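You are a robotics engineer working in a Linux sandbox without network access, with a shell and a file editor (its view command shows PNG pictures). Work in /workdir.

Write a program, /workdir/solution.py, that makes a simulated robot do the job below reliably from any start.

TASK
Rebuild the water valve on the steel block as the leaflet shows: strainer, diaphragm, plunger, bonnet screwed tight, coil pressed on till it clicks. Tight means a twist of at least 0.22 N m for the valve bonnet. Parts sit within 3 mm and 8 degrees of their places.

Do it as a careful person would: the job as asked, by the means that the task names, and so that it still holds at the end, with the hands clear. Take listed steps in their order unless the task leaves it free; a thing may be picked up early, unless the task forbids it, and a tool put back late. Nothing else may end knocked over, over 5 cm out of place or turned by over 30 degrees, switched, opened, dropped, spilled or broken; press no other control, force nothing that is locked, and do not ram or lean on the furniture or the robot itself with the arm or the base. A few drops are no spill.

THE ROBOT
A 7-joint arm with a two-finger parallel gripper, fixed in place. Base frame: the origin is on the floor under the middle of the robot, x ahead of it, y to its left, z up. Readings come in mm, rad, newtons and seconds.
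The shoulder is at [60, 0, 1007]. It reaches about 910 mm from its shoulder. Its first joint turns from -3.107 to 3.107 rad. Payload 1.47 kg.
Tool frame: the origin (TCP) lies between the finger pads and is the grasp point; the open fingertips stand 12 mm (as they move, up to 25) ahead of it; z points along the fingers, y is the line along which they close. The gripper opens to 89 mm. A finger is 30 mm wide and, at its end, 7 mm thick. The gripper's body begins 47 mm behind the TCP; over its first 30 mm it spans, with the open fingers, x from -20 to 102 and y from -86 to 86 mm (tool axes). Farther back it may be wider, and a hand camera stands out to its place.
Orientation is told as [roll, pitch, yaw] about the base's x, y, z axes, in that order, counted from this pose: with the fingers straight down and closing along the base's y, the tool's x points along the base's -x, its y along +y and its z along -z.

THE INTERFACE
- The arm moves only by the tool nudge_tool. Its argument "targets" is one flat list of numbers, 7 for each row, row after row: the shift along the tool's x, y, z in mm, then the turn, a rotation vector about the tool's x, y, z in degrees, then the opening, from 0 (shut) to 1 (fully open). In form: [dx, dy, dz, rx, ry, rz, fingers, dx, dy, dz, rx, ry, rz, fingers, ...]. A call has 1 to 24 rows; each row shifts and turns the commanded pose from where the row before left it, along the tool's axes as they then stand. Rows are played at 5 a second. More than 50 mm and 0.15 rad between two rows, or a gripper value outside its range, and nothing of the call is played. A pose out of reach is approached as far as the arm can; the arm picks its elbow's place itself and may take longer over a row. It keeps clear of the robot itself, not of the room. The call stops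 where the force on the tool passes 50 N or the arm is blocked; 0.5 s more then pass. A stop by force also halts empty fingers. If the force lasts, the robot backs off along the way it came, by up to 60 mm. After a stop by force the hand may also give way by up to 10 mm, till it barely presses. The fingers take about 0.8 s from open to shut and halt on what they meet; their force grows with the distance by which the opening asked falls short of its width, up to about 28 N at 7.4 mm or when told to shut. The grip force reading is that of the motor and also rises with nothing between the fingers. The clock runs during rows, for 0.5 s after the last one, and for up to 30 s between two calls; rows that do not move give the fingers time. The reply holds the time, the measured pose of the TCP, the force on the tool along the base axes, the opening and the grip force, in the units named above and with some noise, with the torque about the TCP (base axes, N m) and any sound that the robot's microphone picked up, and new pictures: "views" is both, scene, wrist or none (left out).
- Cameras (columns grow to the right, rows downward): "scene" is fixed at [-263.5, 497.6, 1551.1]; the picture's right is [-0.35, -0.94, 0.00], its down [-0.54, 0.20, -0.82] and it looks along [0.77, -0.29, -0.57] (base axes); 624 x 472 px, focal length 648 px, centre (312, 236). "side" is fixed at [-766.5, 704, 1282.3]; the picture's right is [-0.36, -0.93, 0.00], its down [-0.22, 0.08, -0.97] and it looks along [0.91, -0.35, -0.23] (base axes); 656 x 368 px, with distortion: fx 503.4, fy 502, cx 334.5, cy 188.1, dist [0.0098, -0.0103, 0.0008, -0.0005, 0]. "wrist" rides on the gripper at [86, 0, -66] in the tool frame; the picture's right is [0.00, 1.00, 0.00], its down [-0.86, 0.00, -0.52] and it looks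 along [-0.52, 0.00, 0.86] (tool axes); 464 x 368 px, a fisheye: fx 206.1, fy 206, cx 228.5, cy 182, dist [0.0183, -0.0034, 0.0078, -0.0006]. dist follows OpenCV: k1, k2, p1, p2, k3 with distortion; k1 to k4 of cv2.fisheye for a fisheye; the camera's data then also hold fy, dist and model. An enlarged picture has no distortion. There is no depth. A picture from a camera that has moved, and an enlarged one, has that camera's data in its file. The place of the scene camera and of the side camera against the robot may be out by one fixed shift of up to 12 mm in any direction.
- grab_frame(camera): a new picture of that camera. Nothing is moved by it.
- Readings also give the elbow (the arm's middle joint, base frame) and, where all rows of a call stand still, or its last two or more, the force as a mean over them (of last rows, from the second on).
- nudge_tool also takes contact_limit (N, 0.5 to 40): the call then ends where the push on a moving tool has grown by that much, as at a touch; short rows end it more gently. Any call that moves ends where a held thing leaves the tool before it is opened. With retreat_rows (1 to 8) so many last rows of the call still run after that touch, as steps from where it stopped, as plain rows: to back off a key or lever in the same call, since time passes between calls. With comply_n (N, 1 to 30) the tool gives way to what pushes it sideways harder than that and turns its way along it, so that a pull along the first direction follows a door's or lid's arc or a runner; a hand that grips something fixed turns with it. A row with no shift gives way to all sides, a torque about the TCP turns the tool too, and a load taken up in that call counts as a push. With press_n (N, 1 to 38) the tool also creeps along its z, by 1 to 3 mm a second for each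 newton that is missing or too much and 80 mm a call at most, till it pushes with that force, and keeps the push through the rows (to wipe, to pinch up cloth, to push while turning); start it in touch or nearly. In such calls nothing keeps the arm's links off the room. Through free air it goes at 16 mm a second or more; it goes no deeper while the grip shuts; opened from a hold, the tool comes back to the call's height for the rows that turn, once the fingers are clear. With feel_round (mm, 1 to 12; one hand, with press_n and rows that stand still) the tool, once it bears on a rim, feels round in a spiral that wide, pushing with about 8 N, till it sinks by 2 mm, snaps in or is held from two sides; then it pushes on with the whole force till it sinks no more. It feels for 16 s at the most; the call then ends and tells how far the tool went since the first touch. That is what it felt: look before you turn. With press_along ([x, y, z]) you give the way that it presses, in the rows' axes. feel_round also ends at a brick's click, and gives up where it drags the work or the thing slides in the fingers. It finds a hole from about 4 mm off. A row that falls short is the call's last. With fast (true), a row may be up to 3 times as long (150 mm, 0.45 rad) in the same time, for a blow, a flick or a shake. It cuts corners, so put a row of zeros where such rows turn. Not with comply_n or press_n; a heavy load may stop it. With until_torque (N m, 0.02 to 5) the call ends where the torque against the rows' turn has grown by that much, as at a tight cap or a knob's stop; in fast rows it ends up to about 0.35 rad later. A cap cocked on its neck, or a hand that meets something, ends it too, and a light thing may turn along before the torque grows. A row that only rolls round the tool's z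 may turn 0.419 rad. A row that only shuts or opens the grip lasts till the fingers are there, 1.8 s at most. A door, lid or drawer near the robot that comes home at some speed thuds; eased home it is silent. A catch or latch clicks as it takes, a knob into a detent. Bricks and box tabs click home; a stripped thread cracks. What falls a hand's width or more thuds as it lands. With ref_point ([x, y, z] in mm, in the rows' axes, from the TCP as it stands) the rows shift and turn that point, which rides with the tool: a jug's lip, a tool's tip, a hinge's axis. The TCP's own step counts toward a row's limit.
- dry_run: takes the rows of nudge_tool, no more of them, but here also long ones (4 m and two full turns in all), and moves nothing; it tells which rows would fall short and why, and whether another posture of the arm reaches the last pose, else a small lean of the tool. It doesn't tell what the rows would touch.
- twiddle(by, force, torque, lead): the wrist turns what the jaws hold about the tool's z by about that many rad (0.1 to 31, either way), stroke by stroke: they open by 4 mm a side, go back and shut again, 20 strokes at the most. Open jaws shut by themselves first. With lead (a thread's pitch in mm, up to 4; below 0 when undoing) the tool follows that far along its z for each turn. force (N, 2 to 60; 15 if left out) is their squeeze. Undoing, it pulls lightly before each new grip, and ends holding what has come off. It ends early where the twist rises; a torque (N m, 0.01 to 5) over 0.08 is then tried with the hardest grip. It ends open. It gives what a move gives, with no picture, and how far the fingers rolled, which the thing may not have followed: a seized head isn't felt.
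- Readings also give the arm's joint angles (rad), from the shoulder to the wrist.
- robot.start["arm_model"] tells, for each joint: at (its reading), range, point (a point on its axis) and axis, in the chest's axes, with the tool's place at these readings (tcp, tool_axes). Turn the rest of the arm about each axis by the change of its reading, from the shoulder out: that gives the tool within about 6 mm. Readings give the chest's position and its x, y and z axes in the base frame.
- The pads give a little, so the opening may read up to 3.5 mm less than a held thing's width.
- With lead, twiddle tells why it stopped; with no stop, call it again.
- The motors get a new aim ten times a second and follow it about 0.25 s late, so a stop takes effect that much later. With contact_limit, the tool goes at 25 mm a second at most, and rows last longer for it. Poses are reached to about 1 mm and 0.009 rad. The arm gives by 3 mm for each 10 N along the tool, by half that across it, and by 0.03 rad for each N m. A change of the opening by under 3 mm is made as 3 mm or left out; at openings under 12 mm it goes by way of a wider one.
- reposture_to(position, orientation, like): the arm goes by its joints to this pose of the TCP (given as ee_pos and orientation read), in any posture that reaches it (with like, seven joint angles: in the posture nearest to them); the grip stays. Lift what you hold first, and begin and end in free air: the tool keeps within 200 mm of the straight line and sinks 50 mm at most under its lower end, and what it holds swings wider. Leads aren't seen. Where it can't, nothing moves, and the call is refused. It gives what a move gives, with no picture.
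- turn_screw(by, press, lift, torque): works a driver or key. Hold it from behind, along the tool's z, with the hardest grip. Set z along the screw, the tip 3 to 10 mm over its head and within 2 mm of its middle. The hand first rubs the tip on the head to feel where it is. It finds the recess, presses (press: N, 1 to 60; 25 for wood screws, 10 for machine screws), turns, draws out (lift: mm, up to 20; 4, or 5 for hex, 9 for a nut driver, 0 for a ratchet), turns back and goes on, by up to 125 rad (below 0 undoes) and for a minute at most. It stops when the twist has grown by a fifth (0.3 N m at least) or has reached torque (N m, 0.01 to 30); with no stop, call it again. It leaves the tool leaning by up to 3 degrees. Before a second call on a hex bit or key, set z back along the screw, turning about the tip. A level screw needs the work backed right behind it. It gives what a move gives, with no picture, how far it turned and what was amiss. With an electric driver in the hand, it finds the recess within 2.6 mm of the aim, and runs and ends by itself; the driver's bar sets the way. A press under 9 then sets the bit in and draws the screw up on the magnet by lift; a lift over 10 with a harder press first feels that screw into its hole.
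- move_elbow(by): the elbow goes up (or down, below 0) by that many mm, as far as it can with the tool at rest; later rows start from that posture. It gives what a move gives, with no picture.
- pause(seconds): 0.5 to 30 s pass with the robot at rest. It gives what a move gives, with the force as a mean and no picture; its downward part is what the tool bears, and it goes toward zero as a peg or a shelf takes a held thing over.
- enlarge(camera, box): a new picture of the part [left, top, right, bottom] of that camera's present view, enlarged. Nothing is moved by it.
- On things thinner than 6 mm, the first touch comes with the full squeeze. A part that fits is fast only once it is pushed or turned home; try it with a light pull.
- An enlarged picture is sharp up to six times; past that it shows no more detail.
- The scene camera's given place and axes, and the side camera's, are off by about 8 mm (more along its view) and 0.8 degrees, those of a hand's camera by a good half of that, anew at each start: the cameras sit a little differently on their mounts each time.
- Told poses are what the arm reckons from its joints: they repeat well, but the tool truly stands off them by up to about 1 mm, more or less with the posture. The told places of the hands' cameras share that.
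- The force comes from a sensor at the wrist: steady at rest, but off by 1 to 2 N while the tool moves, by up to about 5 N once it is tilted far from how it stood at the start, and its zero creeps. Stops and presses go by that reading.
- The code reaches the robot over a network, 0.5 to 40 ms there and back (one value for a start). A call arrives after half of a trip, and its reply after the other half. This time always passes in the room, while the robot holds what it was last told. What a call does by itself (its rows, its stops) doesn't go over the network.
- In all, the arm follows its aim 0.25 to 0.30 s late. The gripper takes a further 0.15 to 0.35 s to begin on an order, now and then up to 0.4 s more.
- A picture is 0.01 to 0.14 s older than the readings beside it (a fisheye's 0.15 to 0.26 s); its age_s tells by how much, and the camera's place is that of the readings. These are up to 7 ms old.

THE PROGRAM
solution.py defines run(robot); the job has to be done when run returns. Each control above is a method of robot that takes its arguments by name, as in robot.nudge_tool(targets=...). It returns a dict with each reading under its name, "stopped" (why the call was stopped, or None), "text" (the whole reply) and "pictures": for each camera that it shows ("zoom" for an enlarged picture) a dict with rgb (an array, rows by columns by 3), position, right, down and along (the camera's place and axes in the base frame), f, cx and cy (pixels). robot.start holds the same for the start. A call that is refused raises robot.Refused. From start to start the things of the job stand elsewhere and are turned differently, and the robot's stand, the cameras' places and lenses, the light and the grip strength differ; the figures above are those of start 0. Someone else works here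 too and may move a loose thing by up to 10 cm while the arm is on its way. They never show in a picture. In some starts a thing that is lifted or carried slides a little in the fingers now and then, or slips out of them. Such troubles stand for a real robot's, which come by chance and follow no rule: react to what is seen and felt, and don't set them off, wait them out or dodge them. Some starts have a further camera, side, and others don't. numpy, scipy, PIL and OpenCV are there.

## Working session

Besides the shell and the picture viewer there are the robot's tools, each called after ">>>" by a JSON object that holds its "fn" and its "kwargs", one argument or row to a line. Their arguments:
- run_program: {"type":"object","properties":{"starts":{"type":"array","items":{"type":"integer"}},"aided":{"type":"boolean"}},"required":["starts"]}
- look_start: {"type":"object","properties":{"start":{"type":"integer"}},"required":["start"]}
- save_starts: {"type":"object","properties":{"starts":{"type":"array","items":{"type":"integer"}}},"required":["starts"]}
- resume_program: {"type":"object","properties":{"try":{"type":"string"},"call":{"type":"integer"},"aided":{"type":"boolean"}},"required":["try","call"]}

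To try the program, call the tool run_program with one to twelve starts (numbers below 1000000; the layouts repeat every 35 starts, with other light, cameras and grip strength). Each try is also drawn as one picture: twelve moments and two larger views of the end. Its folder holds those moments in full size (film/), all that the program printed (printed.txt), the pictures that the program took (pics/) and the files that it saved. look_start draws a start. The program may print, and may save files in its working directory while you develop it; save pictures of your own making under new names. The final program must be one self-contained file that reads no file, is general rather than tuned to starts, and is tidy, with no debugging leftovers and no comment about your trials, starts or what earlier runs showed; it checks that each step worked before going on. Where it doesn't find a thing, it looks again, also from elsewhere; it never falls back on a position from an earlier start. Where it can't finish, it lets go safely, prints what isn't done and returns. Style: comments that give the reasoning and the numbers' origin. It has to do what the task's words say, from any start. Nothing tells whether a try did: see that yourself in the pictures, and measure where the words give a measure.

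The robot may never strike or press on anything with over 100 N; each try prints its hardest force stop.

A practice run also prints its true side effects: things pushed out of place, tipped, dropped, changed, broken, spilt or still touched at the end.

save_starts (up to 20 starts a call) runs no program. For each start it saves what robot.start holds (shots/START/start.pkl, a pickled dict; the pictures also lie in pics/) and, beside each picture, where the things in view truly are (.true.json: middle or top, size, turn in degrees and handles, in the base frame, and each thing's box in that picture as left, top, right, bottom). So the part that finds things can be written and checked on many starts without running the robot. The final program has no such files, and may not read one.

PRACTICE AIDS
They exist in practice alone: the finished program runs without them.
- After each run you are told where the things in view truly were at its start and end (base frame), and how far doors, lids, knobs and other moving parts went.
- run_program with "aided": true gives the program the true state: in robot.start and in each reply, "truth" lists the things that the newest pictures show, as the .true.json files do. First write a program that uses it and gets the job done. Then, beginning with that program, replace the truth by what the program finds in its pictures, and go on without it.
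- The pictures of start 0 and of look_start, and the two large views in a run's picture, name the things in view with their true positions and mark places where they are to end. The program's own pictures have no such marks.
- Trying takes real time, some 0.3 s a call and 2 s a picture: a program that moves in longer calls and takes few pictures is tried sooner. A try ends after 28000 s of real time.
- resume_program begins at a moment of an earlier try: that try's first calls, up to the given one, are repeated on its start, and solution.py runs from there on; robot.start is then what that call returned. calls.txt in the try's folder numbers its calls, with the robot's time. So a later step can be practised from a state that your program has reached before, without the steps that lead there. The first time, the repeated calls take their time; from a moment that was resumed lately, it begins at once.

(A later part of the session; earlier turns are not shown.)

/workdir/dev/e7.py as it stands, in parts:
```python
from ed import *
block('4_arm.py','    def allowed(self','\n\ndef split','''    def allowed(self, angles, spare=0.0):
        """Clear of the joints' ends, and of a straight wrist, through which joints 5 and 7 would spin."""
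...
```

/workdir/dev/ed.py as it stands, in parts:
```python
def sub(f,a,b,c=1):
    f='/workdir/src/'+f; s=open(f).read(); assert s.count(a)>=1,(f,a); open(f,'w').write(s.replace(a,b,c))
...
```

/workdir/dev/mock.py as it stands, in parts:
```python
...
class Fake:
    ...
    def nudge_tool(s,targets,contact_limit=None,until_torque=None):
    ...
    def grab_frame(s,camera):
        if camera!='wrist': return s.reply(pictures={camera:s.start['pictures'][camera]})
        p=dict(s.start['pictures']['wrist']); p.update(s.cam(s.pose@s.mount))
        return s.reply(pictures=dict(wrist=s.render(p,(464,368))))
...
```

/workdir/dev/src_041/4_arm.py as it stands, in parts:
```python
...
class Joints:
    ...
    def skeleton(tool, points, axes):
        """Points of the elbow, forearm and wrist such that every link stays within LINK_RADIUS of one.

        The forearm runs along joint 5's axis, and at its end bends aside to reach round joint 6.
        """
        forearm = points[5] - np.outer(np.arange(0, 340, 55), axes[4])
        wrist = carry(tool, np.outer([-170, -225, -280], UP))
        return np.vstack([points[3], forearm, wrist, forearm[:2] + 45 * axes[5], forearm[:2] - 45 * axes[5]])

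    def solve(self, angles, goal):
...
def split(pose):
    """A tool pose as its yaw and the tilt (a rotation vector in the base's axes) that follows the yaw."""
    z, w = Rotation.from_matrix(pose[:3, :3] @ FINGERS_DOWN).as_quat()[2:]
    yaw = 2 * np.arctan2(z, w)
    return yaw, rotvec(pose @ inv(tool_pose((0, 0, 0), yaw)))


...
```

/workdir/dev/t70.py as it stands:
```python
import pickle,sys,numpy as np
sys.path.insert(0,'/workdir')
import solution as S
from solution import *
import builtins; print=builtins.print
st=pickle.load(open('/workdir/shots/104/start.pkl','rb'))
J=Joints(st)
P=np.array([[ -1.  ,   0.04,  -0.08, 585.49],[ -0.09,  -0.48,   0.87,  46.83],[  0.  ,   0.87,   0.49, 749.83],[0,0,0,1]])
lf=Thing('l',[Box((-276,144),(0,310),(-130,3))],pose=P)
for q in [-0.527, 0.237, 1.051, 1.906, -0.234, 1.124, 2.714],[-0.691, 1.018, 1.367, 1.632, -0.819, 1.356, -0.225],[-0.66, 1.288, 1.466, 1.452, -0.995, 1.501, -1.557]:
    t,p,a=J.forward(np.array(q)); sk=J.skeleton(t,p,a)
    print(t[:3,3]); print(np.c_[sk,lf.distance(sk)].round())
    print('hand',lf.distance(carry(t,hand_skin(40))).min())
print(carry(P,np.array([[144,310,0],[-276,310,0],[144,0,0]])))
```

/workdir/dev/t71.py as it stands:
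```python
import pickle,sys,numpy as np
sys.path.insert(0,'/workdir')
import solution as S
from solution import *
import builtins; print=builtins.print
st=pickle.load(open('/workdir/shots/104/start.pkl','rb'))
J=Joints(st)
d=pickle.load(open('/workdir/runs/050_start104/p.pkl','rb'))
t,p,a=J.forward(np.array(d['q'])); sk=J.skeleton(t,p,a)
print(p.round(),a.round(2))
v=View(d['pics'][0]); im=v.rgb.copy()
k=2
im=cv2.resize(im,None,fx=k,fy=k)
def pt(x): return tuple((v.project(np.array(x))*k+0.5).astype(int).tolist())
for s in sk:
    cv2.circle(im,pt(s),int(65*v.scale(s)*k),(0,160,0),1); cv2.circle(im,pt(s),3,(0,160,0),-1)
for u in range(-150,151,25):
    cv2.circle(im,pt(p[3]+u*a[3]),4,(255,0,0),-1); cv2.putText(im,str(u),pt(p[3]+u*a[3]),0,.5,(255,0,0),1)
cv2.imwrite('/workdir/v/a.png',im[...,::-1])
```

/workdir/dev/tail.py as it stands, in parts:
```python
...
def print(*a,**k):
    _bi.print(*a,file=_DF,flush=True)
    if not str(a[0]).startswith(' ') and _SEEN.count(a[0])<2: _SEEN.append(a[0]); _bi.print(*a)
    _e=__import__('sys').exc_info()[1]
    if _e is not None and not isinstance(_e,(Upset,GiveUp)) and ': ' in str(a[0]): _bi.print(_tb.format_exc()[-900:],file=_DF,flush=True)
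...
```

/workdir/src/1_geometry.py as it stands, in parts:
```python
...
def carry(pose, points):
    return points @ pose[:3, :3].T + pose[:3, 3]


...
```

>>> {"fn": "resume_program", "kwargs": {
  "try": "043_start104",
  "call": 94
}}

```text
start 104: the program ran to its end; ended at 176 s after 9 calls; force stops 0; side effects: none; picture: runs/051_start104/film.png
truly, at the start (base frame, mm): water valve body middle [728.0, 217.0, 778.0], turned 62.0 degrees; inlet strainer middle [373.0, 91.0, 759.0], turned 137.0 degrees; valve diaphragm middle [497.0, 217.0, 768.0], turned -177.0 degrees; valve plunger middle [420.0, 195.0, 772.0], turned 88.0 degrees; valve bonnet middle [545.0, 157.0, 786.0], turned -177.0 degrees; solenoid coil middle [460.0, 152.0, 772.0], turned -177.0 degrees; valve parts board middle [499.0, 183.0, 757.0], turned -177.0 degrees; water valve leaflet middle [671.0, -51.0, 883.0], turned -176.0 degrees
truly, at the end (base frame, mm): water valve body middle [798.0, 177.0, 778.0], turned 64.0 degrees; inlet strainer middle [558.0, 228.0, 771.0], turned -138.0 degrees; valve diaphragm middle [497.0, 217.0, 768.0], turned -177.0 degrees; valve plunger middle [420.0, 195.0, 772.0], turned 88.0 degrees; valve bonnet middle [545.0, 157.0, 786.0], turned -177.0 degrees; solenoid coil middle [460.0, 152.0, 772.0], turned -177.0 degrees; valve parts board middle [499.0, 183.0, 757.0], turned -177.0 degrees; water valve leaflet middle [671.0, -51.0, 883.0], turned -176.0 degrees
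164.0 [518.3, 215.9, 959.5] [-0.529, 0.241, 1.051, 1.904, -0.232, 1.126, 2.71] [165.0, -8.9, 1285.1] t: 164.0 | ee_pos: [518.3, 215.9, 959.5] | orientation: [0.0, 0.0, 1.04] | wrist_force: [-0.2, -0.1, -0.5] | mean force: [-0.23, -0.05, -0.42] | ft_torque: [0.0
165.2 [518.4, 215.7, 959.5] [-0.166, 0.159, 0.642, 1.908, -0.105, 1.108, 2.62] [152.1, 16.3, 1290.1] t: 165.2 | ee_pos: [518.4, 215.7, 959.5] | orientation: [0.0, 0.0, 1.04] | wrist_force: [-0.2, -0.2, -0.3] | ft_torque: [0.03, -0.04, 0.0] | width: 39.6 | finger_
166.0 [518.3, 215.9, 959.5] [-0.168, 0.159, 0.646, 1.908, -0.106, 1.108, 2.62] [152.1, 16.3, 1290.1] t: 166.0 | ee_pos: [518.3, 215.9, 959.5] | orientation: [0.0, 0.0, 1.04] | wrist_force: [-0.2, -0.2, -0.2] | ft_torque: [0.04, -0.03, 0.0] | width: 39.6 | finger_
168.6 [517.7, 215.9, 979.3] [-0.274, 0.15, 0.759, 1.871, -0.112, 1.161, 0.323] [147.9, 13.0, 1290.9] t: 168.6 | ee_pos: [517.7, 215.9, 979.3] | orientation: [-0.002, 0.002, -2.941] | wrist_force: [-0.4, -0.1, -0.3] | mean force: [-0.35, 0.1, -0.31] | ft_torque:
169.4 [517.7, 215.8, 979.3] [-0.274, 0.15, 0.759, 1.871, -0.112, 1.162, 0.325] [147.9, 13.0, 1290.9] t: 169.4 | ee_pos: [517.7, 215.8, 979.3] | orientation: [0.0, 0.002, -2.943] | wrist_force: [-0.3, -0.1, -0.5] | ft_torque: [0.01, -0.05, 0.01] | width: 39.6 | fi
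172.0 [518.1, 216.2, 999.8] [-0.541, 0.204, 1.068, 1.815, -0.194, 1.236, -1.922] [156.0, -3.9, 1289.1] t: 172.0 | ee_pos: [518.1, 216.2, 999.8] | orientation: [-0.005, -0.002, -0.635] | wrist_force: [-0.3, 0.0, -0.3] | mean force: [-0.58, -0.08, -0.36] | ft_torqu
172.9 [518.2, 216.0, 999.8] [-0.541, 0.204, 1.068, 1.815, -0.194, 1.236, -1.922] [156.0, -3.9, 1289.1] t: 172.9 | ee_pos: [518.2, 216.0, 999.8] | orientation: [-0.003, -0.002, -0.637] | wrist_force: [-0.3, 0.0, -0.2] | ft_torque: [0.0, -0.04, 0.01] | width: 39.6 | 
175.2 [517.6, 215.3, 1019.2] [-0.419, 1.571, 2.272, 1.66, -1.494, 2.262, -3.063] [344.1, -83.0, 1040.9] t: 175.2 | ee_pos: [517.6, 215.3, 1019.2] | orientation: [0.002, -0.007, 1.19] | wrist_force: [-0.7, 0.8, -0.1] | ft_torque: [-0.09, -0.08, 0.0] | width: 39.6 | f
176.0 [518.1, 215.8, 1019.7] [-0.415, 1.564, 2.269, 1.653, -1.496, 2.265, -3.061] [344.0, -81.0, 1043.0] t: 176.0 | ee_pos: [518.1, 215.8, 1019.7] | orientation: [-0.002, 0.0, 1.187] | wrist_force: [-0.1, 0.1, -0.1] | ft_torque: [-0.01, -0.03, 0.0] | width: 39.6 | fi
```

```bash
cd /workdir; cp -r src dev/src_051; cd dev; python3 - <<'E'
from ed import *
sub('4_arm.py' if False else '/workdir/src/4_arm.py','''        The forearm runs along joint 5's axis, and at its end bends aside to reach round joint 6.
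        """
        forearm = points[5] - np.outer(np.arange(0, 340, 55), axes[4])
        wrist = carry(tool, np.outer([-170, -225, -280], UP))
        return np.vstack([points[3], forearm, wrist, forearm[:2] + 45 * axes[5], forearm[:2] - 45 * axes[5]])
''','''        The forearm runs along joint 5's axis. It hangs on the elbow by a bracket that stands 110 mm out
        along joint 4's axis, and at its other end bends aside to reach round joint 6.
        """
        forearm = points[5] - np.outer(np.arange(0, 340, 55), axes[4])
        bracket = np.array([points[3], (points[3] + forearm[5]) / 2, forearm[5], forearm[4]])
        bracket -= np.outer([60, 60, 60, 30], axes[3])
        bend = np.vstack([forearm[:2] + side * axes[5] for side in (-45, 45)])
        return np.vstack([points[2:4], bracket, forearm, bend, carry(tool, np.outer([-170, -225, -280], UP))])
''')
E
cd ..; cat dev/ed.py; ./build.sh dbg; python3 dev/t70.py | awk 'NR>42' | head -24; python3 dev/t71.py
```

```text
def sub(f,a,b,c=1):
    f='/workdir/src/'+f; s=open(f).read(); assert s.count(a)>=1,(f,a); open(f,'w').write(s.replace(a,b,c))
def block(f,a,b,new):
    f='/workdir/src/'+f; s=open(f).read(); i=s.index(a); j=s.index(b,i) if b else len(s); open(f,'w').write(s[:i]+new+s[j:])
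 [ 377. -176. 1105.  130.]
 [ 655.  120. 1009.  181.]
 [ 666.  109. 1062.  196.]
 [ 676.   98. 1115.  211.]
 [ 585.   85. 1096.  197.]
 [ 545.   46. 1099.  169.]
 [ 644.   21. 1071.  125.]
 [ 604.  -17. 1074.   97.]]
hand 99.16029041042589
[[ 453.89 -114.93 1019.53]
 [ 873.89  -77.13 1019.53]
 [ 441.49   33.87  749.83]]
[[  60.    0. 1007.]
 [  60.    0. 1007.]
 [ 282. -172. 1089.]
 [ 316. -132. 1083.]
 [ 614.   53. 1083.]
 [ 614.   53. 1083.]
 [ 652.  124.  990.]] [[ 0.    0.    1.  ]
 [ 0.61  0.79  0.  ]
 [ 0.76 -0.59  0.28]
 [-0.16  0.25  0.95]
 [ 0.72  0.69 -0.07]
 [-0.65  0.7   0.28]
 [-0.19  0.2  -0.96]]Traceback (most recent call last):
  File "<stdin>", line 2, in <module>
  File "/workdir/dev/ed.py", line 2, in sub
    f='/workdir/src/'+f; s=open(f).read(); assert s.count(a)>=1,(f,a); open(f,'w').write(s.replace(a,b,c))
                           ~~~~^^^
FileNotFoundError: [Errno 2] No such file or directory: '/workdir/src//workdir/src/4_arm.py'
```

```bash
cd /workdir/dev; python3 - <<'E'
from ed import *
sub('4_arm.py','''        The forearm runs along joint 5's axis, and at its end bends aside to reach round joint 6.
        """
        forearm = points[5] - np.outer(np.arange(0, 340, 55), axes[4])
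        wrist = carry(tool, np.outer([-170, -225, -280], UP))
        return np.vstack([points[3], forearm, wrist, forearm[:2] + 45 * axes[5], forearm[:2] - 45 * axes[5]])
''','''        The forearm runs along joint 5's axis. It hangs on the elbow by a bracket that stands 110 mm out
        along joint 4's axis, and at its other end bends aside to reach round joint 6.
        """
        forearm = points[5] - np.outer(np.arange(0, 340, 55), axes[4])
        bracket = np.array([points[3], (points[3] + forearm[5]) / 2, forearm[5], forearm[4]])
        bracket -= np.outer([60, 60, 60, 30], axes[3])
        bend = np.vstack([forearm[:2] + side * axes[5] for side in (-45, 45)])
        return np.vstack([points[2:4], bracket, forearm, bend, carry(tool, np.outer([-170, -225, -280], UP))])
''')
E
cd ..; ./build.sh dbg; python3 dev/t70.py | tail -26; python3 dev/t71.py >/dev/null
```

```text
hand 133.2495695755511
[623.3  154.8  846.07]
[[ 282. -172. 1089.  193.]
 [ 316. -132. 1083.  152.]
 [ 325. -147. 1026.  132.]
 [ 375. -150. 1035.   85.]
 [ 426. -153. 1044.   50.]
 [ 461. -107. 1069.   48.]
 [ 614.   53. 1083.  161.]
 [ 575.   15. 1087.  133.]
 [ 535.  -23. 1090.  107.]
 [ 496.  -61. 1094.   87.]
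 [ 456. -100. 1098.   78.]
 [ 417. -138. 1101.   92.]
 [ 377. -176. 1105.  130.]
 [ 644.   21. 1071.  125.]
 [ 604.  -17. 1074.   97.]
 [ 585.   85. 1096.  197.]
 [ 545.   46. 1099.  169.]
 [ 655.  120. 1009.  181.]
 [ 666.  109. 1062.  196.]
 [ 676.   98. 1115.  211.]]
hand 99.16029041042589
[[ 453.89 -114.93 1019.53]
 [ 873.89  -77.13 1019.53]
 [ 441.49   33.87  749.83]]
```

View /workdir/v/a.png

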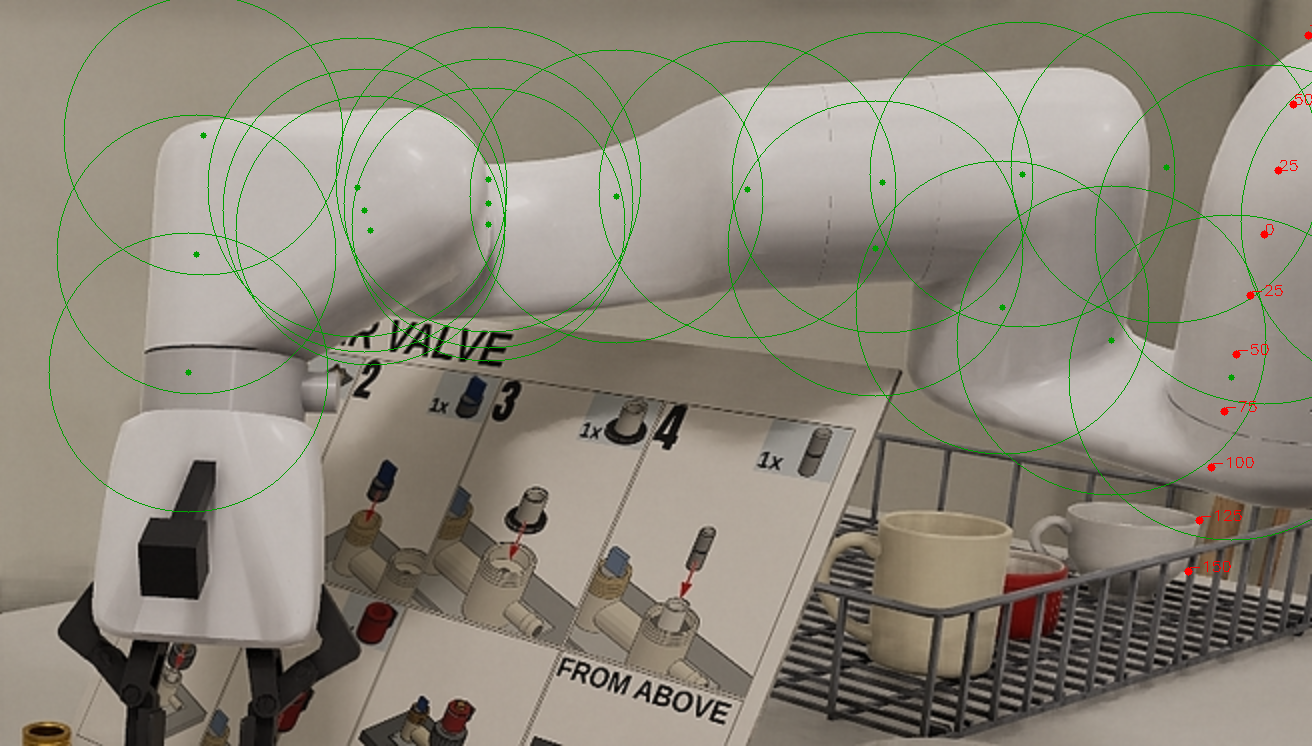

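```bash
cd /workdir; cat dev/t63.py; python3 dev/t63.py 043 | cut -c1-220; cat dev/hook_extra.py dev/hook_resume.py
```

```text
import re,glob,sys
for f in sorted(glob.glob('runs/%s_*/dbg.txt'%sys.argv[1])):
    out=[];tot=0;prev=None;b0=None;n=0;mark=''
    for l in open(f):
        m=re.search(r'read_bonnet bonnet z ([\d.]+) ribs (\S+) .*TRUE \[.*, ([\d.]+)\] y(\S+) t\S+ body y(\S+)',l)
        if m and m[5]!='None':
            rel=float(m[4])-float(m[5]); b0=float(m[5]) if b0 is None else b0
            if prev is not None:
                tot+=(prev-rel+20)%360-20
                if mark: out.append(f'{mark}{tot:.0f}'+(f'({m[1][:4]},r{float(m[2]):.0f},b{(b0-float(m[5])+180)%360-180:.0f})' if tot>950 else ''))
            prev=rel; mark=''
        elif '] stroke' in l: mark=('S' if 'True' in l else mark or ' ')
        elif 'bears' in l: mark='B' if 'True' in l else 'x'
        elif 'TIGHT' in l: out.append('|')
    print(f.split('/')[1],' '.join(out))
043_start1  295  589  884 x1134(43.6,r-7,b1) S1165(43.2,r-2,b1) S1166(43.6,r-2,b1) S1166(43.4,r-3,b6) S1166(43.7,r-3,b6) | S1166(43.7,r-4,b6) S1166(43.7,r-4,b6)
043_start10  294  590  886 B1105(43.4,r3,b2) S1152(43.6,r-8,b3) S1166(43.2,r-4,b3) S1165(43.4,r-4,b5) S1166(42.8,r-4,b5) S1166(43.3,r-4,b5) | S1166(43.4,r-4,b5) S1166(43.4,r-4,b6)
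043_start104  106  212  318  423  530  633  740  843  950  1054(43.6,r-7,b0) x1160(43.6,r-5,b0) S1172(43.7,r-1,b2) S1179(43.4,r-6,b3) S1221(43.7,r2,b4) S1221(43.6,r1,b6) S1221(43.7,r2,b6) S1221(43.9,r2,b7) | S1221(43.7,r
043_start108  295  590  884 x1146(43.6,r1,b0) S1165(43.5,r-1,b0) S1165(43.8,r-1,b2) S1166(43.7,r-0,b3) | S1165(43.5,r-0,b4) S1165(43.4,r-1,b4)
043_start2  295  590  885 x1142(43.8,r7,b0) S1165(43.7,r1,b1) S1165(43.5,r4,b1) S1165(42.9,r1,b1) S1165(43.6,r2,b1) | S1165(43.8,r3,b1) S1165(43.4,r-2,b1)
043_start28  296  590  885  1181(43.8,r6,b0) S1201(43.8,r4,b2) B1264(43.8,r-4,b2) S1264(43.4,r-4,b4) S1264(43.7,r-5,b4) S1263(43.5,r-4,b6) | S1263(42.4,r-5,b6) S1264(43.8,r-4,b9)
043_start30  295  590  885 B1167(43.5,r-0,b0) S1166(43.6,r1,b1) S1167(43.7,r0,b1) S1166(43.7,r-0,b2) | S1166(43.6,r-0,b2) S1167(43.2,r1,b7)
043_start4  296  591  886  1175(43.8,r-7,b0) S1177(43.6,r8,b4) B1202(43.6,r2,b4) S1202(43.8,r2,b5) S1202(43.7,r1,b5) S1202(43.7,r2,b6) | S1201(43.9,r2,b7) S1202(43.9,r2,b9)
043_start60  295  591  886 x1134(43.7,r2,b0) B1166(43.5,r5,b0) S1166(43.6,r5,b1) S1166(43.8,r5,b2) S1166(43.7,r5,b7) | S1166(43.8,r5,b7) S1166(43.5,r5,b12)
043_start72  295  590  885  1179(43.5,r-2,b0) S1184(43.5,r-7,b4) B1258(43.7,r6,b4) S1258(43.8,r7,b7) S1258(43.7,r9,b10) S1258(43.7,r6,b10) | S1259(43.9,r5,b11) S1258(43.8,r7,b13)
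043_start85  295  589  884 B1165(43.3,r-8,b1) S1165(43.4,r-8,b1) x1208(43.3,r4,b1) S1212(43.5,r0,b3) S1212(43.4,r-0,b3) S1212(43.2,r-1,b5) | S1212(43.4,r-0,b6) S1212(43.2,r-0,b9)
043_start99  294  589  884 x1177(43.4,r1,b0) S1181(43.5,r-5,b4) S1182(43.3,r-5,b7) S1221(43.4,r-7,b7) S1221(43.2,r-7,b12) | S1221(43.4,r-8,b13) x1221(43.3,r-8,b16)


_sd=Job.screw_down; _arc=Job.arc
def _a(self,b): self._g=_arc(self,b); return self._g
Job.arc=_a
def _sd2(self,b):
    bo=self.arm.back_off; todo=[1]
    def late(d):
        if todo and self.block_yaw is not None and not self.held:
            todo.pop(); print('  TIGHT')
            for _ in range(2):
                h,_r=self.read_bonnet(b); self.stroke(b,self._g,h)
            self.read_bonnet(b)
        bo(d)
    self.arm.back_off=late
    try: _sd(self,b)
    finally: del self.arm.back_off
Job.screw_down=_sd2

_run2=run; _gb=Job.get_bearings
def _g(self):
    _gb(self)
    for p in self.parts[:3]: p.pose=self.body.pose@p.seat; self.fitted.append(p)
    self.lost_at=np.array([480.,380,750])
Job.get_bearings=_g
def run(robot):
    robot.start.setdefault('arm_model',{'at': [1.14249, -0.27925, -0.53791, 2.03418, -0.14172, 1.35158, -2.48709], 'range': [[-3.05433, 3.05433], [-2.02458, 2.05949], [-3.05433, 3.05433], [-0.05236, 3.15905], [-3.05433, 3.05433], [-1.65806, 3.10669], [-3.05433, 3.05433]], 'point': [[60.0, 0.0, 0.0], [60.0, 0.0, 0.0], [26.5, -73.5, 281.6], [68.9, -45.2, 294.1], [354.4, 159.3, 294.3], [354.4, 159.3, 294.3], [414.5, 205.7, 197.2]], 'axis': [[0.0, 0.0, 1.0], [-0.9097, 0.4153, 0.0], [-0.1145, -0.2508, 0.9613], [-0.5767, 0.8047, 0.1412], [0.7748, 0.5935, -0.2179], [-0.6075, 0.7943, 0.0035], [-0.0025, 0.0025, -1.0]], 'slides': [False, False, False, False, False, False, False], 'tcp': [414.1, 206.1, 47.4], 'tool_axes':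 [[-1.0, 0.0016, 0.0025], [0.0016, 1.0, 0.0025], [-0.0025, 0.0025, -1.0]]})
    robot.start['pictures']=dict(wrist=robot.grab_frame(camera='wrist')['pictures']['wrist'],scene=robot.grab_frame(camera='scene')['pictures']['scene'])
    _run2(robot)
```

```bash
cd /workdir; for s in 1 72; do echo == $s; grep -E "bears|read_bonnet|stroke|screw_down|stopped" runs/043_start$s/dbg.txt | awk '/read_bonnet/{f=1} f' | cut -c1-200 | tail -42; done
```

```text
== 1
  [253s pic 68 cpu 0.2] read_bonnet bonnet z 51.08 ribs -7.0 sh 0.79 TRUE [710.0, 91.0, 829.0] y165.0 t0 body y-161.0
  [259s pic 70 cpu 0.1] read_bonnet bonnet z 51.23 ribs -6.1 sh 0.75 TRUE [710.0, 91.0, 829.0] y165.0 t0 body y-161.0
  [281s pic 70 cpu 0.1] stroke bonnet False
  [281s pic 72 cpu 0.1] read_bonnet bonnet z 49.12 ribs 5.6 sh 0.75 TRUE [710.0, 91.0, 827.0] y-130.0 t0 body y-161.0
  [303s pic 72 cpu 0.1] stroke bonnet False
  [303s pic 74 cpu 0.1] read_bonnet bonnet z 47.27 ribs -1.6 sh 0.74 TRUE [710.0, 91.0, 825.0] y-64.0 t0 body y-161.0
  [325s pic 74 cpu 0.0] stroke bonnet False
  [325s pic 76 cpu 0.1] read_bonnet bonnet z 45.26 ribs 9.0 sh 0.81 TRUE [710.0, 91.0, 823.0] y1.0 t0 body y-161.0
      [348] nudge_tool stopped: stopped in row 21: the torque grew by the amount asked; the commanded  F=[-0.3, 1.2, -0.2] T=[0.1, -0.15, -0.05]
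      bears False 3 4 4 3 4 4 3 3 4 4 5 2 3 2 3 3 3 4 3 2 11 5 3 24
  [377s pic 77 cpu 0.2] stroke bonnet False
  [377s pic 79 cpu 0.1] read_bonnet bonnet z 43.60 ribs -7.4 sh 0.74 TRUE [709.0, 91.0, 822.0] y110.0 t0 body y-162.0
      [380] nudge_tool stopped: stopped in row 2: the torque grew by the amount asked; the commanded p F=[-0.1, 0.2, 0.6] T=[0.13, 0.12, -0.04]
      bears True 5 13 5 6 13 3 4 6 7 5 7 3 4 3 6 3 3 60 73 63 59 58 52 43
  [402s pic 82 cpu 0.2] stroke bonnet True
  [402s pic 84 cpu 0.1] read_bonnet bonnet z 43.26 ribs -2.5 sh 0.75 TRUE [709.0, 90.0, 822.0] y79.0 t0 body y-162.0
      [405] nudge_tool stopped: stopped in row 3: the torque grew by the amount asked; the commanded p F=[-0.9, 0.1, -0.1] T=[0.32, -0.12, -0.06]
      bears True 53 63 61 70 58 55 52 47 43 39 32 28 24 21 10 13 51 68 70 66 58 55 50 47
  [428s pic 92 cpu 0.5] stroke bonnet True
  [428s pic 94 cpu 0.1] read_bonnet bonnet z 43.65 ribs -2.5 sh 0.78 TRUE [709.0, 90.0, 822.0] y78.0 t0 body y-162.0
      [431] nudge_tool stopped: stopped in row 3: the torque grew by the amount asked; the commanded p F=[-0.6, 0.8, 0.2] T=[-0.24, 0.21, -0.16]
      bears True 32 72 64 50 61 55 51 49 40 34 32 28 21 14 8 4 37 53 53 67 53 57 28 49
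  [456s pic 102 cpu 0.5] stroke bonnet True
  [456s pic 104 cpu 0.2] read_bonnet bonnet z 43.43 ribs -3.2 sh 0.78 TRUE [706.0, 94.0, 822.0] y73.0 t1 body y-167.0
      [461] nudge_tool stopped: stopped in row 6: the torque grew by the amount asked; the commanded p F=[-0.9, -0.8, 0.8] T=[0.38, -0.07, 0.02]
      bears True 39 61 62 56 55 50 45 42 37 32 30 25 20 8 8 38 61 78 65 57 56 51 47 43
  [483s pic 112 cpu 0.5] stroke bonnet True
  [483s pic 114 cpu 0.1] read_bonnet bonnet z 43.76 ribs -3.2 sh 0.74 TRUE [706.0, 94.0, 822.0] y73.0 t0 body y-167.0
  [483s pic 116 cpu 0.1] read_bonnet bonnet z 43.85 ribs -3.3 sh 0.73 TRUE [706.0, 94.0, 822.0] y73.0 t0 body y-167.0
      [487] nudge_tool stopped: stopped in row 3: the torque grew by the amount asked; the commanded p F=[-0.3, -0.8, -0.1] T=[0.42, -0.12, -0.06]
      bears True 14 7 25 53 73 67 58 55 51 47 44 38 34 28 26 20 7 7 27 54 75 63 56 54
  [509s pic 124 cpu 0.5] stroke bonnet True
  [509s pic 126 cpu 0.1] read_bonnet bonnet z 43.74 ribs -3.5 sh 0.72 TRUE [706.0, 94.0, 822.0] y73.0 t0 body y-167.0
      [512] nudge_tool stopped: stopped in row 2: the torque grew by the amount asked; the commanded p F=[-1.1, -0.6, 0.8] T=[0.13, 0.03, -0.08]
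      bears True 5 14 -2 18 49 67 55 66 55 46 48 36 37 33 30 26 19 10 8 28 52 72 61 56
  [535s pic 134 cpu 0.5] stroke bonnet True
  [535s pic 136 cpu 0.1] read_bonnet bonnet z 43.72 ribs -3.6 sh 0.72 TRUE [705.0, 94.0, 822.0] y73.0 t0 body y-167.0
  [538s pic 136 cpu 5.3] screw_down bonnet 
      [579] nudge_tool stopped: stopped in row 8: the force on the tool changed by as much as was aske F=[-0.2, -1.2, -0.9] T=[0.16, -0.02, 0.0]
      [586] nudge_tool stopped: stopped in row 22: the force on the tool changed by as much as was ask F=[-0.1, -1.0, 1.3] T=[0.11, 0.0, -0.01]
      [602] nudge_tool stopped: stopped in row 10: the force on the tool changed by as much as was ask F=[-0.8, -1.4, 0.9] T=[0.2, -0.06, 0.0]
      [608] nudge_tool stopped: stopped in row 23: the force on the tool changed by as much as was ask F=[-2.1, -1.0, 3.3] T=[0.16, 0.05, 0.01]
== 72
  [251s pic 74 cpu 0.1] read_bonnet bonnet z 51.54 ribs 6.0 sh 0.72 TRUE [609.0, 345.0, 829.0] y-103.0 t0 body y103.0
  [273s pic 74 cpu 0.1] stroke bonnet False
  [273s pic 76 cpu 0.1] read_bonnet bonnet z 49.48 ribs 1.3 sh 0.68 TRUE [609.0, 345.0, 827.0] y-38.0 t0 body y103.0
  [294s pic 76 cpu 0.1] stroke bonnet False
  [294s pic 78 cpu 0.1] read_bonnet bonnet z 47.42 ribs 1.1 sh 0.68 TRUE [609.0, 345.0, 825.0] y27.0 t0 body y103.0
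  [316s pic 78 cpu 0.0] stroke bonnet False
  [316s pic 80 cpu 0.1] read_bonnet bonnet z 45.19 ribs 2.8 sh 0.62 TRUE [609.0, 345.0, 823.0] y92.0 t0 body y103.0
  [361s pic 80 cpu 0.1] stroke bonnet False
  [361s pic 82 cpu 0.1] read_bonnet bonnet z 43.59 ribs -2.0 sh 0.62 TRUE [609.0, 345.0, 822.0] y158.0 t0 body y103.0
      [364] nudge_tool stopped: stopped in row 2: the torque grew by the amount asked; the commanded p F=[0.2, 0.6, -0.2] T=[-0.19, 0.12, -0.52]
      bears True 27 13 12 44 65 32 23 5 27 50 31 66
  [378s pic 86 cpu 0.2] stroke bonnet True
  [378s pic 88 cpu 0.1] read_bonnet bonnet z 43.53 ribs -7.1 sh 0.69 TRUE [609.0, 345.0, 822.0] y149.0 t1 body y99.0
      [391] nudge_tool stopped: stopped in row 17: the torque grew by the amount asked; the commanded  F=[1.5, 0.6, 0.4] T=[-0.06, 0.19, 0.02]
      bears True 37 45 41 37 32 25 18 15 25 56 67 69 63 60 55 50 50 46 43 29 29 27 17 13
  [415s pic 96 cpu 0.5] stroke bonnet False
  [415s pic 98 cpu 0.1] read_bonnet bonnet z 43.77 ribs 6.1 sh 0.64 TRUE [609.0, 345.0, 822.0] y75.0 t0 body y99.0
      [418] nudge_tool stopped: stopped in row 3: the torque grew by the amount asked; the commanded p F=[0.7, 1.4, 0.8] T=[-0.31, -0.05, -0.28]
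      bears True 57 59 53 78 51 47
  [427s pic 100 cpu 0.4] stroke bonnet True
  [427s pic 102 cpu 0.2] read_bonnet bonnet z 43.81 ribs 6.8 sh 0.71 TRUE [608.0, 345.0, 822.0] y72.0 t0 body y96.0
      [431] nudge_tool stopped: stopped in row 3: the torque grew by the amount asked; the commanded p F=[2.0, 2.2, -0.3] T=[-0.03, 0.21, -0.01]
      bears True 12 29 33 53 52 55 64 61 57
  [440s pic 105 cpu 0.2] stroke bonnet True
  [440s pic 107 cpu 0.1] read_bonnet bonnet z 43.72 ribs 8.7 sh 0.70 TRUE [609.0, 345.0, 822.0] y69.0 t0 body y93.0
      [444] nudge_tool stopped: stopped in row 3: the torque grew by the amount asked; the commanded p F=[0.4, 0.0, 0.8] T=[0.36, 0.15, -0.08]
      bears True 18 16 50 74 74 74 66 64 54 53 47 45 41 34 32 27 17 24 61 75 70 74 66 64
  [466s pic 115 cpu 0.5] stroke bonnet True
  [466s pic 117 cpu 0.2] read_bonnet bonnet z 43.78 ribs 5.5 sh 0.71 TRUE [608.0, 345.0, 822.0] y69.0 t0 body y93.0
  [466s pic 119 cpu 0.1] read_bonnet bonnet z 43.89 ribs 6.1 sh 0.70 TRUE [608.0, 345.0, 822.0] y69.0 t0 body y93.0
      [469] nudge_tool stopped: stopped in row 2: the torque grew by the amount asked; the commanded p F=[-1.1, -0.6, 2.3] T=[-0.31, 0.14, -0.18]
      bears True 14 13 13 32 50 71 62 63 49 53 54 44 45 42 35 35 29 18 16 41 66 81 74 64
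  [491s pic 127 cpu 0.5] stroke bonnet True
  [491s pic 129 cpu 0.2] read_bonnet bonnet z 43.96 ribs 5.0 sh 0.67 TRUE [608.0, 345.0, 822.0] y67.0 t0 body y92.0
      [494] nudge_tool stopped: stopped in row 2: the torque grew by the amount asked; the commanded p F=[1.3, 1.5, 0.4] T=[0.22, 0.08, -0.06]
      bears True 21 7 -6 22 52 74 64 65 62 52 53 54 46 47 44 24 26 25 13 9 37 56 86 69
  [516s pic 137 cpu 0.5] stroke bonnet True
  [516s pic 139 cpu 0.1] read_bonnet bonnet z 43.89 ribs 6.9 sh 0.72 TRUE [609.0, 344.0, 822.0] y66.0 t0 body y90.0
  [520s pic 139 cpu 5.5] screw_down bonnet 
      [558] nudge_tool stopped: stopped in row 22: the force on the tool changed by as much as was ask F=[0.9, 0.6, 1.3] T=[0.0, 0.09, -0.02]
      [577] nudge_tool stopped: stopped in row 11: the force on the tool changed by as much as was ask F=[0.0, -0.3, 2.7] T=[0.0, 0.09, -0.02]
      [582] nudge_tool stopped: stopped in row 21: the force on the tool changed by as much as was ask F=[-1.2, -0.7, 3.9] T=[-0.05, 0.1, -0.02]
```

```bash
cd /workdir; for p in "1 482 484" "72 377 379" "72 465 467"; do set -- $p; echo $p; awk -v a=$2 -v b=$3 '$2>=a-4 && $2<=b+1' runs/043_start$1/calls.txt | tr '\n' ';'; echo; done; grep -E "read_bonnet|bears|stopped" runs/043_start85/dbg.txt | awk '/read_bonnet/{f=1} f' | cut -c1-170 | sed -n 4,22p
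cat > solution.py <<'E'
def run(robot):
    def yaw():
        t = {x["name"].split()[-1]: x for x in robot.grab_frame(camera="wrist").get("truth") or []}
        return (t["bonnet"]["yaw"] - t["body"]["yaw"]) % 360, t["bonnet"]["centre"][2], t["body"]["yaw"]
    o = 60 / 88.7
    r = robot.nudge_tool(targets=[0,0,0,0,0,0,o]*2)
    print(r["orientation"], r["joint angles"], yaw())
    r = robot.nudge_tool(targets=[0,0,0,0,0,20,o]*8+[0,0,0,0,0,0,o]*2); zero = r["ft_torque"][2]
    r = robot.nudge_tool(targets=[0,0,0,0,0,0,0]); print(r["width"], yaw())
    for k in range(5):
        tw = []
        for i in range(10):
            r = robot.nudge_tool(targets=[0,0,0,0,0,-(1 if k < 2 else 3),0]); tw.append(round(100 * (r["ft_torque"][2] - zero)))
        print(tw, yaw())
E
```

```text
1 482 484
382 478.0 s nudge_tool;383 478.8 s nudge_tool;384 479.5 s nudge_tool;385 479.6 s enlarge;386 480.8 s nudge_tool;387 483.4 s nudge_tool;388 483.4 s enlarge;389 483.4 s enlarge;390 483.6 s enlarge;391 483.6 s enlarge;
72 377 379
235 373.2 s nudge_tool;236 374.0 s nudge_tool;237 374.0 s enlarge;238 376.0 s nudge_tool;239 377.7 s nudge_tool;240 377.7 s enlarge;241 377.8 s enlarge;242 379.6 s nudge_tool;
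72 465 467
344 461.5 s nudge_tool;345 462.2 s nudge_tool;346 462.3 s enlarge;347 463.5 s nudge_tool;348 465.8 s nudge_tool;349 465.8 s enlarge;350 465.9 s enlarge;351 466.0 s enlarge;352 466.1 s enlarge;
  [393s pic 92 cpu 0.1] read_bonnet bonnet z 47.01 ribs -8.5 sh 0.81 TRUE [701.0, 275.0, 825.0] y-2.0 t0 body y69.0
  [415s pic 94 cpu 0.1] read_bonnet bonnet z 44.83 ribs 3.8 sh 0.82 TRUE [701.0, 275.0, 823.0] y63.0 t0 body y69.0
      [451] nudge_tool stopped: stopped in row 5: the torque grew by the amount asked; the commanded p F=[0.8, -1.8, 0.0] T=[-0.14, 0.01, -0.03]
      bears True 6 12 63 19 61 11 65 48 49
  [469s pic 99 cpu 0.1] read_bonnet bonnet z 43.38 ribs -8.1 sh 0.83 TRUE [700.0, 275.0, 822.0] y141.0 t0 body y68.0
      [472] nudge_tool stopped: stopped in row 3: the torque grew by the amount asked; the commanded p F=[-0.1, 0.0, -0.4] T=[-0.11, 0.04, -0.1]
      bears True 41 32 27 26 20 14 4 8 42 61 64 58 56 51 48 45 37 35 32 23 17 7 7 12
  [496s pic 108 cpu 0.1] read_bonnet bonnet z 43.41 ribs -8.0 sh 0.83 TRUE [700.0, 275.0, 822.0] y141.0 t0 body y68.0
      [499] nudge_tool stopped: stopped in row 3: the torque grew by the amount asked; the commanded p F=[-0.9, -1.5, 0.6] T=[0.08, 0.0, -0.06]
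      bears False 29 34 5 2 4 5 2 3 4 11 2 5 3 3 4 3 11 2 2 3 2 4 4 6
  [521s pic 111 cpu 0.2] read_bonnet bonnet z 43.37 ribs 3.7 sh 0.84 TRUE [700.0, 275.0, 822.0] y98.0 t0 body y68.0
      bears True 55 31 49 71 67 48 50 50 43 42 37 35 26 26 16 0 7 10 39 66 38 55 59 52
  [548s pic 120 cpu 0.1] read_bonnet bonnet z 43.57 ribs 0.2 sh 0.82 TRUE [700.0, 276.0, 822.0] y92.0 t0 body y66.0
      [551] nudge_tool stopped: stopped in row 4: the torque grew by the amount asked; the commanded p F=[-1.3, -1.9, 1.2] T=[0.11, -0.12, 0.04]
      bears True 31 59 66 66 55 53 50 43 39 35 30 22 20 19 8 15 51 69 66 67 56 53 48 44
  [574s pic 130 cpu 0.1] read_bonnet bonnet z 43.46 ribs -0.0 sh 0.81 TRUE [700.0, 276.0, 822.0] y92.0 t0 body y66.0
      [578] nudge_tool stopped: stopped in row 4: the torque grew by the amount asked; the commanded p F=[-1.5, -3.0, 0.9] T=[0.25, -0.01, -0.03]
      bears True 65 60 57 47 48 51 46 40 39 34 29 21 13 9 5 21 50 59 62 59 56 53 50 44
  [601s pic 139 cpu 0.1] read_bonnet bonnet z 43.25 ribs -1.0 sh 0.83 TRUE [699.0, 277.0, 822.0] y90.0 t0 body y64.0
```

>>> {"fn": "resume_program", "kwargs": {
  "try": "043_start72",
  "call": 239,
  "aided": true
}}

```text
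start 72: the program ran to its end; ended at 421 s after 60 calls; force stops 0; side effects: wv bonnet is still touched; picture: runs/052_start72/film.png
truly, at the start (base frame, mm): water valve body middle [614.0, 325.0, 778.0], turned 103.0 degrees; inlet strainer middle [540.0, -11.0, 763.0], turned -176.0 degrees; valve diaphragm middle [611.0, 79.0, 768.0], turned -92.0 degrees; valve plunger middle [610.0, 19.0, 772.0], turned -92.0 degrees; valve bonnet middle [674.0, 122.0, 786.0], turned -92.0 degrees; solenoid coil middle [646.0, 5.0, 772.0], turned 5.0 degrees; valve parts board middle [645.0, 78.0, 757.0], turned -92.0 degrees
truly, at the end (base frame, mm): water valve body middle [613.0, 325.0, 778.0], turned 99.0 degrees; inlet strainer middle [619.0, 284.0, 805.0], turned 100.0 degrees; valve diaphragm middle [610.0, 345.0, 804.0], turned -89.0 degrees; valve plunger middle [609.0, 345.0, 821.0], turned -91.0 degrees; valve bonnet middle [610.0, 345.0, 822.0], turned -100.0 degrees; solenoid coil middle [646.0, 5.0, 772.0], turned 5.0 degrees; water valve leaflet middle [875.0, 277.0, 883.0], turned -87.0 degrees; valve parts board middle [645.0, 78.0, 757.0], turned -92.0 degrees; pizza box left lid wing middle [729.0, 278.0, 401.0], turned to 0.0 degrees (shut 90.0, open 0.0)
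truly, parts that move: pizza box left lid wing turns from 90 (shut) to 0 (open) degrees: 0 at the start, 0 to 0 on the way, 0 at the end
[0.0, 0.0, 0.035] [0.316, 0.791, 0.349, 1.356, -0.286, 1.045, -2.463] (50.0, 822.0, 99.0)
45.6 (50.0, 821.0, 99.0)
[-6, -4, 7, 9, -4, 0, 2, -2, -4, 3] (60.0, 821.0, 99.0)
[1, -3, -3, -1, -3, 0, -3, -4, -4, -3] (70.0, 821.0, 99.0)
[-4, -4, -2, -3, -2, -3, -3, -2, -3, -4] (101.0, 822.0, 99.0)
[-3, -3, 1, -2, -3, -2, -3, -4, -3, -1] (131.0, 822.0, 99.0)
[-2, -2, -3, 1, -1, -3, -2, 0, 2, 0] (161.0, 822.0, 99.0)
```

>>> {"fn": "resume_program", "kwargs": {
  "try": "043_start72",
  "call": 348,
  "aided": true
}}

```text
start 72: the program ran to its end; ended at 509 s after 60 calls; force stops 0; side effects: wv bonnet is still touched; picture: runs/053_start72/film.png
truly, at the start (base frame, mm): water valve body middle [614.0, 325.0, 778.0], turned 103.0 degrees; inlet strainer middle [540.0, -11.0, 763.0], turned -176.0 degrees; valve diaphragm middle [611.0, 79.0, 768.0], turned -92.0 degrees; valve plunger middle [610.0, 19.0, 772.0], turned -92.0 degrees; valve bonnet middle [674.0, 122.0, 786.0], turned -92.0 degrees; solenoid coil middle [646.0, 5.0, 772.0], turned 5.0 degrees; valve parts board middle [645.0, 78.0, 757.0], turned -92.0 degrees
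truly, at the end (base frame, mm): water valve body middle [609.0, 325.0, 778.0], turned 93.0 degrees; inlet strainer middle [611.0, 282.0, 805.0], turned 94.0 degrees; valve bonnet middle [608.0, 345.0, 821.0], turned 177.0 degrees; solenoid coil middle [646.0, 5.0, 772.0], turned 5.0 degrees; water valve leaflet middle [875.0, 277.0, 883.0], turned -87.0 degrees; valve parts board middle [645.0, 78.0, 757.0], turned -92.0 degrees; pizza box left lid wing middle [729.0, 278.0, 401.0], turned to 0.0 degrees (shut 90.0, open 0.0)
truly, parts that move: pizza box left lid wing turns from 90 (shut) to 0 (open) degrees: 0 at the start, 0 to 0 on the way, 0 at the end
[0.0, -0.002, 0.021] [0.269, 0.805, 0.422, 1.353, -0.347, 1.054, -2.416] (336.0, 822.0, 93.0)
44.8 (336.0, 821.0, 93.0)
[-9, 1, 10, 1, 12, -6, 5, -26, -22, -33] (344.0, 821.0, 93.0)
[-8, -19, -30, -27, -26, 6, -10, 5, -14, -21] (354.0, 821.0, 93.0)
[-27, 1, -2, -4, -6, -15, -6, -2, -5, 0] (24.0, 821.0, 93.0)
[-9, -5, -5, -5, -5, -4, -5, 0, -5, -3] (53.0, 821.0, 93.0)
[2, -3, -4, -2, 0, -5, -4, -5, -4, -4] (84.0, 821.0, 93.0)
```

>>> {"fn": "resume_program", "kwargs": {
  "try": "043_start1",
  "call": 387,
  "aided": true
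}}

```text
start 1: the program ran to its end; ended at 527 s after 60 calls; force stops 0; side effects: wv bonnet is still touched; picture: runs/054_start1/film.png
truly, at the start (base frame, mm): water valve body middle [729.0, 97.0, 778.0], turned -161.0 degrees; inlet strainer middle [554.0, 133.0, 771.0], turned 171.0 degrees; valve diaphragm middle [418.0, 172.0, 768.0], turned -26.0 degrees; valve plunger middle [404.0, 131.0, 772.0], turned -61.0 degrees; valve bonnet middle [528.0, 75.0, 786.0], turned 171.0 degrees; solenoid coil middle [443.0, 87.0, 772.0], turned 171.0 degrees; valve parts board middle [487.0, 110.0, 757.0], turned 171.0 degrees
truly, at the end (base frame, mm): water valve body middle [725.0, 99.0, 778.0], turned -167.0 degrees; inlet strainer middle [765.0, 108.0, 805.0], turned -167.0 degrees; valve diaphragm middle [706.0, 94.0, 804.0], turned -31.0 degrees; valve plunger middle [706.0, 94.0, 821.0], turned -69.0 degrees; valve bonnet middle [706.0, 94.0, 822.0], turned -177.0 degrees; solenoid coil middle [443.0, 87.0, 772.0], turned 171.0 degrees; water valve leaflet middle [699.0, -126.0, 883.0], turned -176.0 degrees; valve parts board middle [488.0, 110.0, 757.0], turned 171.0 degrees; lower dishwasher rack middle [885.0, -100.0, 541.0], turned -90.0 degrees; dish sponge middle [769.0, -336.0, 766.0]
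[0.002, -0.002, -0.408] [-0.155, 0.819, 0.438, 1.332, -0.361, 1.066, -2.4] (240.0, 822.0, -167.0)
44.9 (240.0, 822.0, -167.0)
[-2, -3, 1, -2, -4, -3, -3, -6, 1, -3] (250.0, 821.0, -167.0)
[-2, -5, -4, -3, -3, 1, 2, -6, 4, -7] (260.0, 821.0, -167.0)
[-4, -1, 3, -4, 4, -1, -3, -1, -3, -1] (290.0, 822.0, -167.0)
[-2, -4, -4, -4, -3, -2, -4, -4, -3, -3] (320.0, 822.0, -167.0)
[-1, -3, -1, -4, 1, -3, -4, -4, -4, 2] (350.0, 822.0, -167.0)
```

```bash
cd /workdir; cat > dev/probe.py <<'E'
o = 60 / 88.7
class P:
    def __init__(s, robot): s.r = robot
    def yaw(s):
        t = {x["name"].split()[-1]: x for x in s.r.grab_frame(camera="wrist").get("truth") or []}
        return int((t["bonnet"]["yaw"] - t["body"]["yaw"]) % 360), t["bonnet"]["centre"][2], t["body"]["yaw"]
    def centre(s):
        r = s.r.nudge_tool(targets=[0,0,0,0,0,0,o]*4)
        d = -r["joint angles"][6] * 57.3; n = int(abs(d) / 20) + 1
        r = s.r.nudge_tool(targets=[0,0,0,0,0,(d / n) * s.sign,o]*n + [0,0,0,0,0,0,o]*2); s.zero = r["ft_torque"][2]
        return r
    sign = 1
    def shut(s): return s.r.nudge_tool(targets=[0,0,0,0,0,0,0])["width"]
    def steps(s, deg, n):
        tw = []
        for i in range(n):
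            r = s.r.nudge_tool(targets=[0,0,0,0,0,deg,0]); tw.append(round(100 * (r["ft_torque"][2] - s.zero)))
            if r.get("heard"): tw.append(r["heard"])
        print("  ", deg, *tw, s.yaw())
    def undo(s):
        r = s.centre(); print("undo: q7", r["joint angles"][6], "w", s.shut(), s.yaw())
        s.steps(0, 3); s.steps(-0.2, 15); s.steps(-1, 8); s.steps(-8, 8)
    def twiddle(s, torque, by=5):
        s.centre(); r = s.r.twiddle(by=by, lead=2.3 if by > 0 else -2.3, torque=torque)
        print("twiddle", torque, {k: v for k, v in r.items() if k not in "t text pictures ee_pos orientation wrist_force width finger_force elbow truth".split() and "chest" not in k and "joint" not in k}, s.yaw())
E
cat dev/probe.py > solution.py; cat >> solution.py <<'E'
def run(robot):
    p = P(robot); p.undo()
    for tq in 0.3, 0.3, 0.45:
        p.twiddle(tq); p.undo()
E
```

```text
(no output)
```

>>> {"fn": "resume_program", "kwargs": {
  "try": "043_start1",
  "call": 387,
  "aided": true
}}

```text
start 1: the program ran to its end; ended at 667 s after 180 calls; force stops 0; side effects: wv bonnet is still touched; picture: runs/055_start1/film.png
truly, at the start (base frame, mm): water valve body middle [729.0, 97.0, 778.0], turned -161.0 degrees; inlet strainer middle [554.0, 133.0, 771.0], turned 171.0 degrees; valve diaphragm middle [418.0, 172.0, 768.0], turned -26.0 degrees; valve plunger middle [404.0, 131.0, 772.0], turned -61.0 degrees; valve bonnet middle [528.0, 75.0, 786.0], turned 171.0 degrees; solenoid coil middle [443.0, 87.0, 772.0], turned 171.0 degrees; valve parts board middle [487.0, 110.0, 757.0], turned 171.0 degrees
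truly, at the end (base frame, mm): water valve body middle [722.0, 98.0, 778.0], turned -164.0 degrees; inlet strainer middle [762.0, 109.0, 805.0], turned -164.0 degrees; valve bonnet middle [703.0, 92.0, 822.0], turned 148.0 degrees; solenoid coil middle [443.0, 87.0, 772.0], turned 171.0 degrees; water valve leaflet middle [699.0, -126.0, 883.0], turned -176.0 degrees; valve parts board middle [488.0, 110.0, 757.0], turned 171.0 degrees; lower dishwasher rack middle [885.0, -100.0, 541.0], turned -90.0 degrees; dish sponge middle [769.0, -336.0, 766.0]
undo: q7 -0.192 w 45.5 (240, 822.0, -167.0)
   0 22 19 32 (240, 822.0, -167.0)
   -0.2 -8 -10 -18 -7 15 -17 -20 -15 -22 -24 -28 -27 -23 6 -23 (240, 822.0, -167.0)
   -1 -21 -11 -6 -4 2 -40 -54 -67 (241, 822.0, -167.0)
   -8 -52 -35 -16 -66 -50 -34 -4 -48 (240, 822.0, -165.0)
twiddle 0.3 {'stopped': 'the twist at the wrist rose to the torque asked for', 'mean force': [-0.33, -1.21, -0.09], 'ft_torque': [0.18, -0.07, -0.01], 'fingers rolled': 0.209, 'strokes': 2} (241, 822.0, -165.0)
undo: q7 0.01 w 45.3 (241, 821.0, -165.0)
   0 4 2 8 (241, 821.0, -165.0)
   -0.2 -9 -9 5 -5 -4 -16 0 -14 -7 1 -8 -3 -21 6 -9 (244, 821.0, -165.0)
   -1 -7 -33 -55 -26 -46 -56 -51 -19 (249, 822.0, -165.0)
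   -8 -36 -11 -25 3 -1 -1 0 0 (291, 822.0, -165.0)
twiddle 0.3 {'stopped': 'the twist at the wrist rose to the torque asked for', 'mean force': [-0.36, -1.08, 0.37], 'ft_torque': [0.16, -0.06, -0.01], 'fingers rolled': 0.175, 'strokes': 2} (276, 822.0, -165.0)
undo: q7 0.009 w 44.9 (276, 822.0, -165.0)
   0 -4 4 0 (276, 822.0, -165.0)
   -0.2 4 -4 -3 2 3 1 4 3 -6 0 -1 3 2 -4 2 (279, 822.0, -165.0)
   -1 0 4 -5 0 -4 0 -2 -2 (287, 822.0, -165.0)
   -8 0 0 -3 -3 -2 -3 -4 0 (351, 822.0, -165.0)
twiddle 0.45 {'stopped': 'the twist at the wrist rose to the torque asked for', 'mean force': [-0.29, -1.2, -0.09], 'ft_torque': [0.2, -0.07, 0.0], 'fingers rolled': 2.618, 'strokes': 3} (240, 822.0, -165.0)
undo: q7 0.134 w 44.4 (240, 822.0, -165.0)
   0 -21 -15 1 (240, 822.0, -165.0)
   -0.2 -10 -23 -9 -6 -5 -3 -3 -22 -9 -8 -11 -28 -17 -17 -11 (242, 822.0, -165.0)
   -1 -13 -50 -35 -49 1 -13 -20 -3 (248, 821.0, -164.0)
   -8 -44 -2 -8 -8 -7 -2 -1 -3 (312, 822.0, -164.0)
```

```bash
cd /workdir; cat > dev/mkprobe.sh <<'E'
cat /workdir/dev/probe.py > /workdir/solution.py; cat >> /workdir/solution.py <<F
def run(robot):
    p = P(robot)
    r = robot.nudge_tool(targets=[0,0,0,0,0,0,o]*2)
    r = robot.nudge_tool(targets=[0,0,0,0,0,$1/8,o]*8+[0,0,0,0,0,0,o]*2); p.zero = r["ft_torque"][2]
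    r = robot.nudge_tool(targets=[0,0,0,0,0,0,0]); print("w", r["width"], r["ft_torque"], r["wrist_force"], r["joint angles"][6], p.yaw())
    p.steps(0, 3); p.steps(-0.3, 10); p.steps(-1, 10); p.steps(-2, 10)
F
E
bash dev/mkprobe.sh 160
```

```text
(no output)
```

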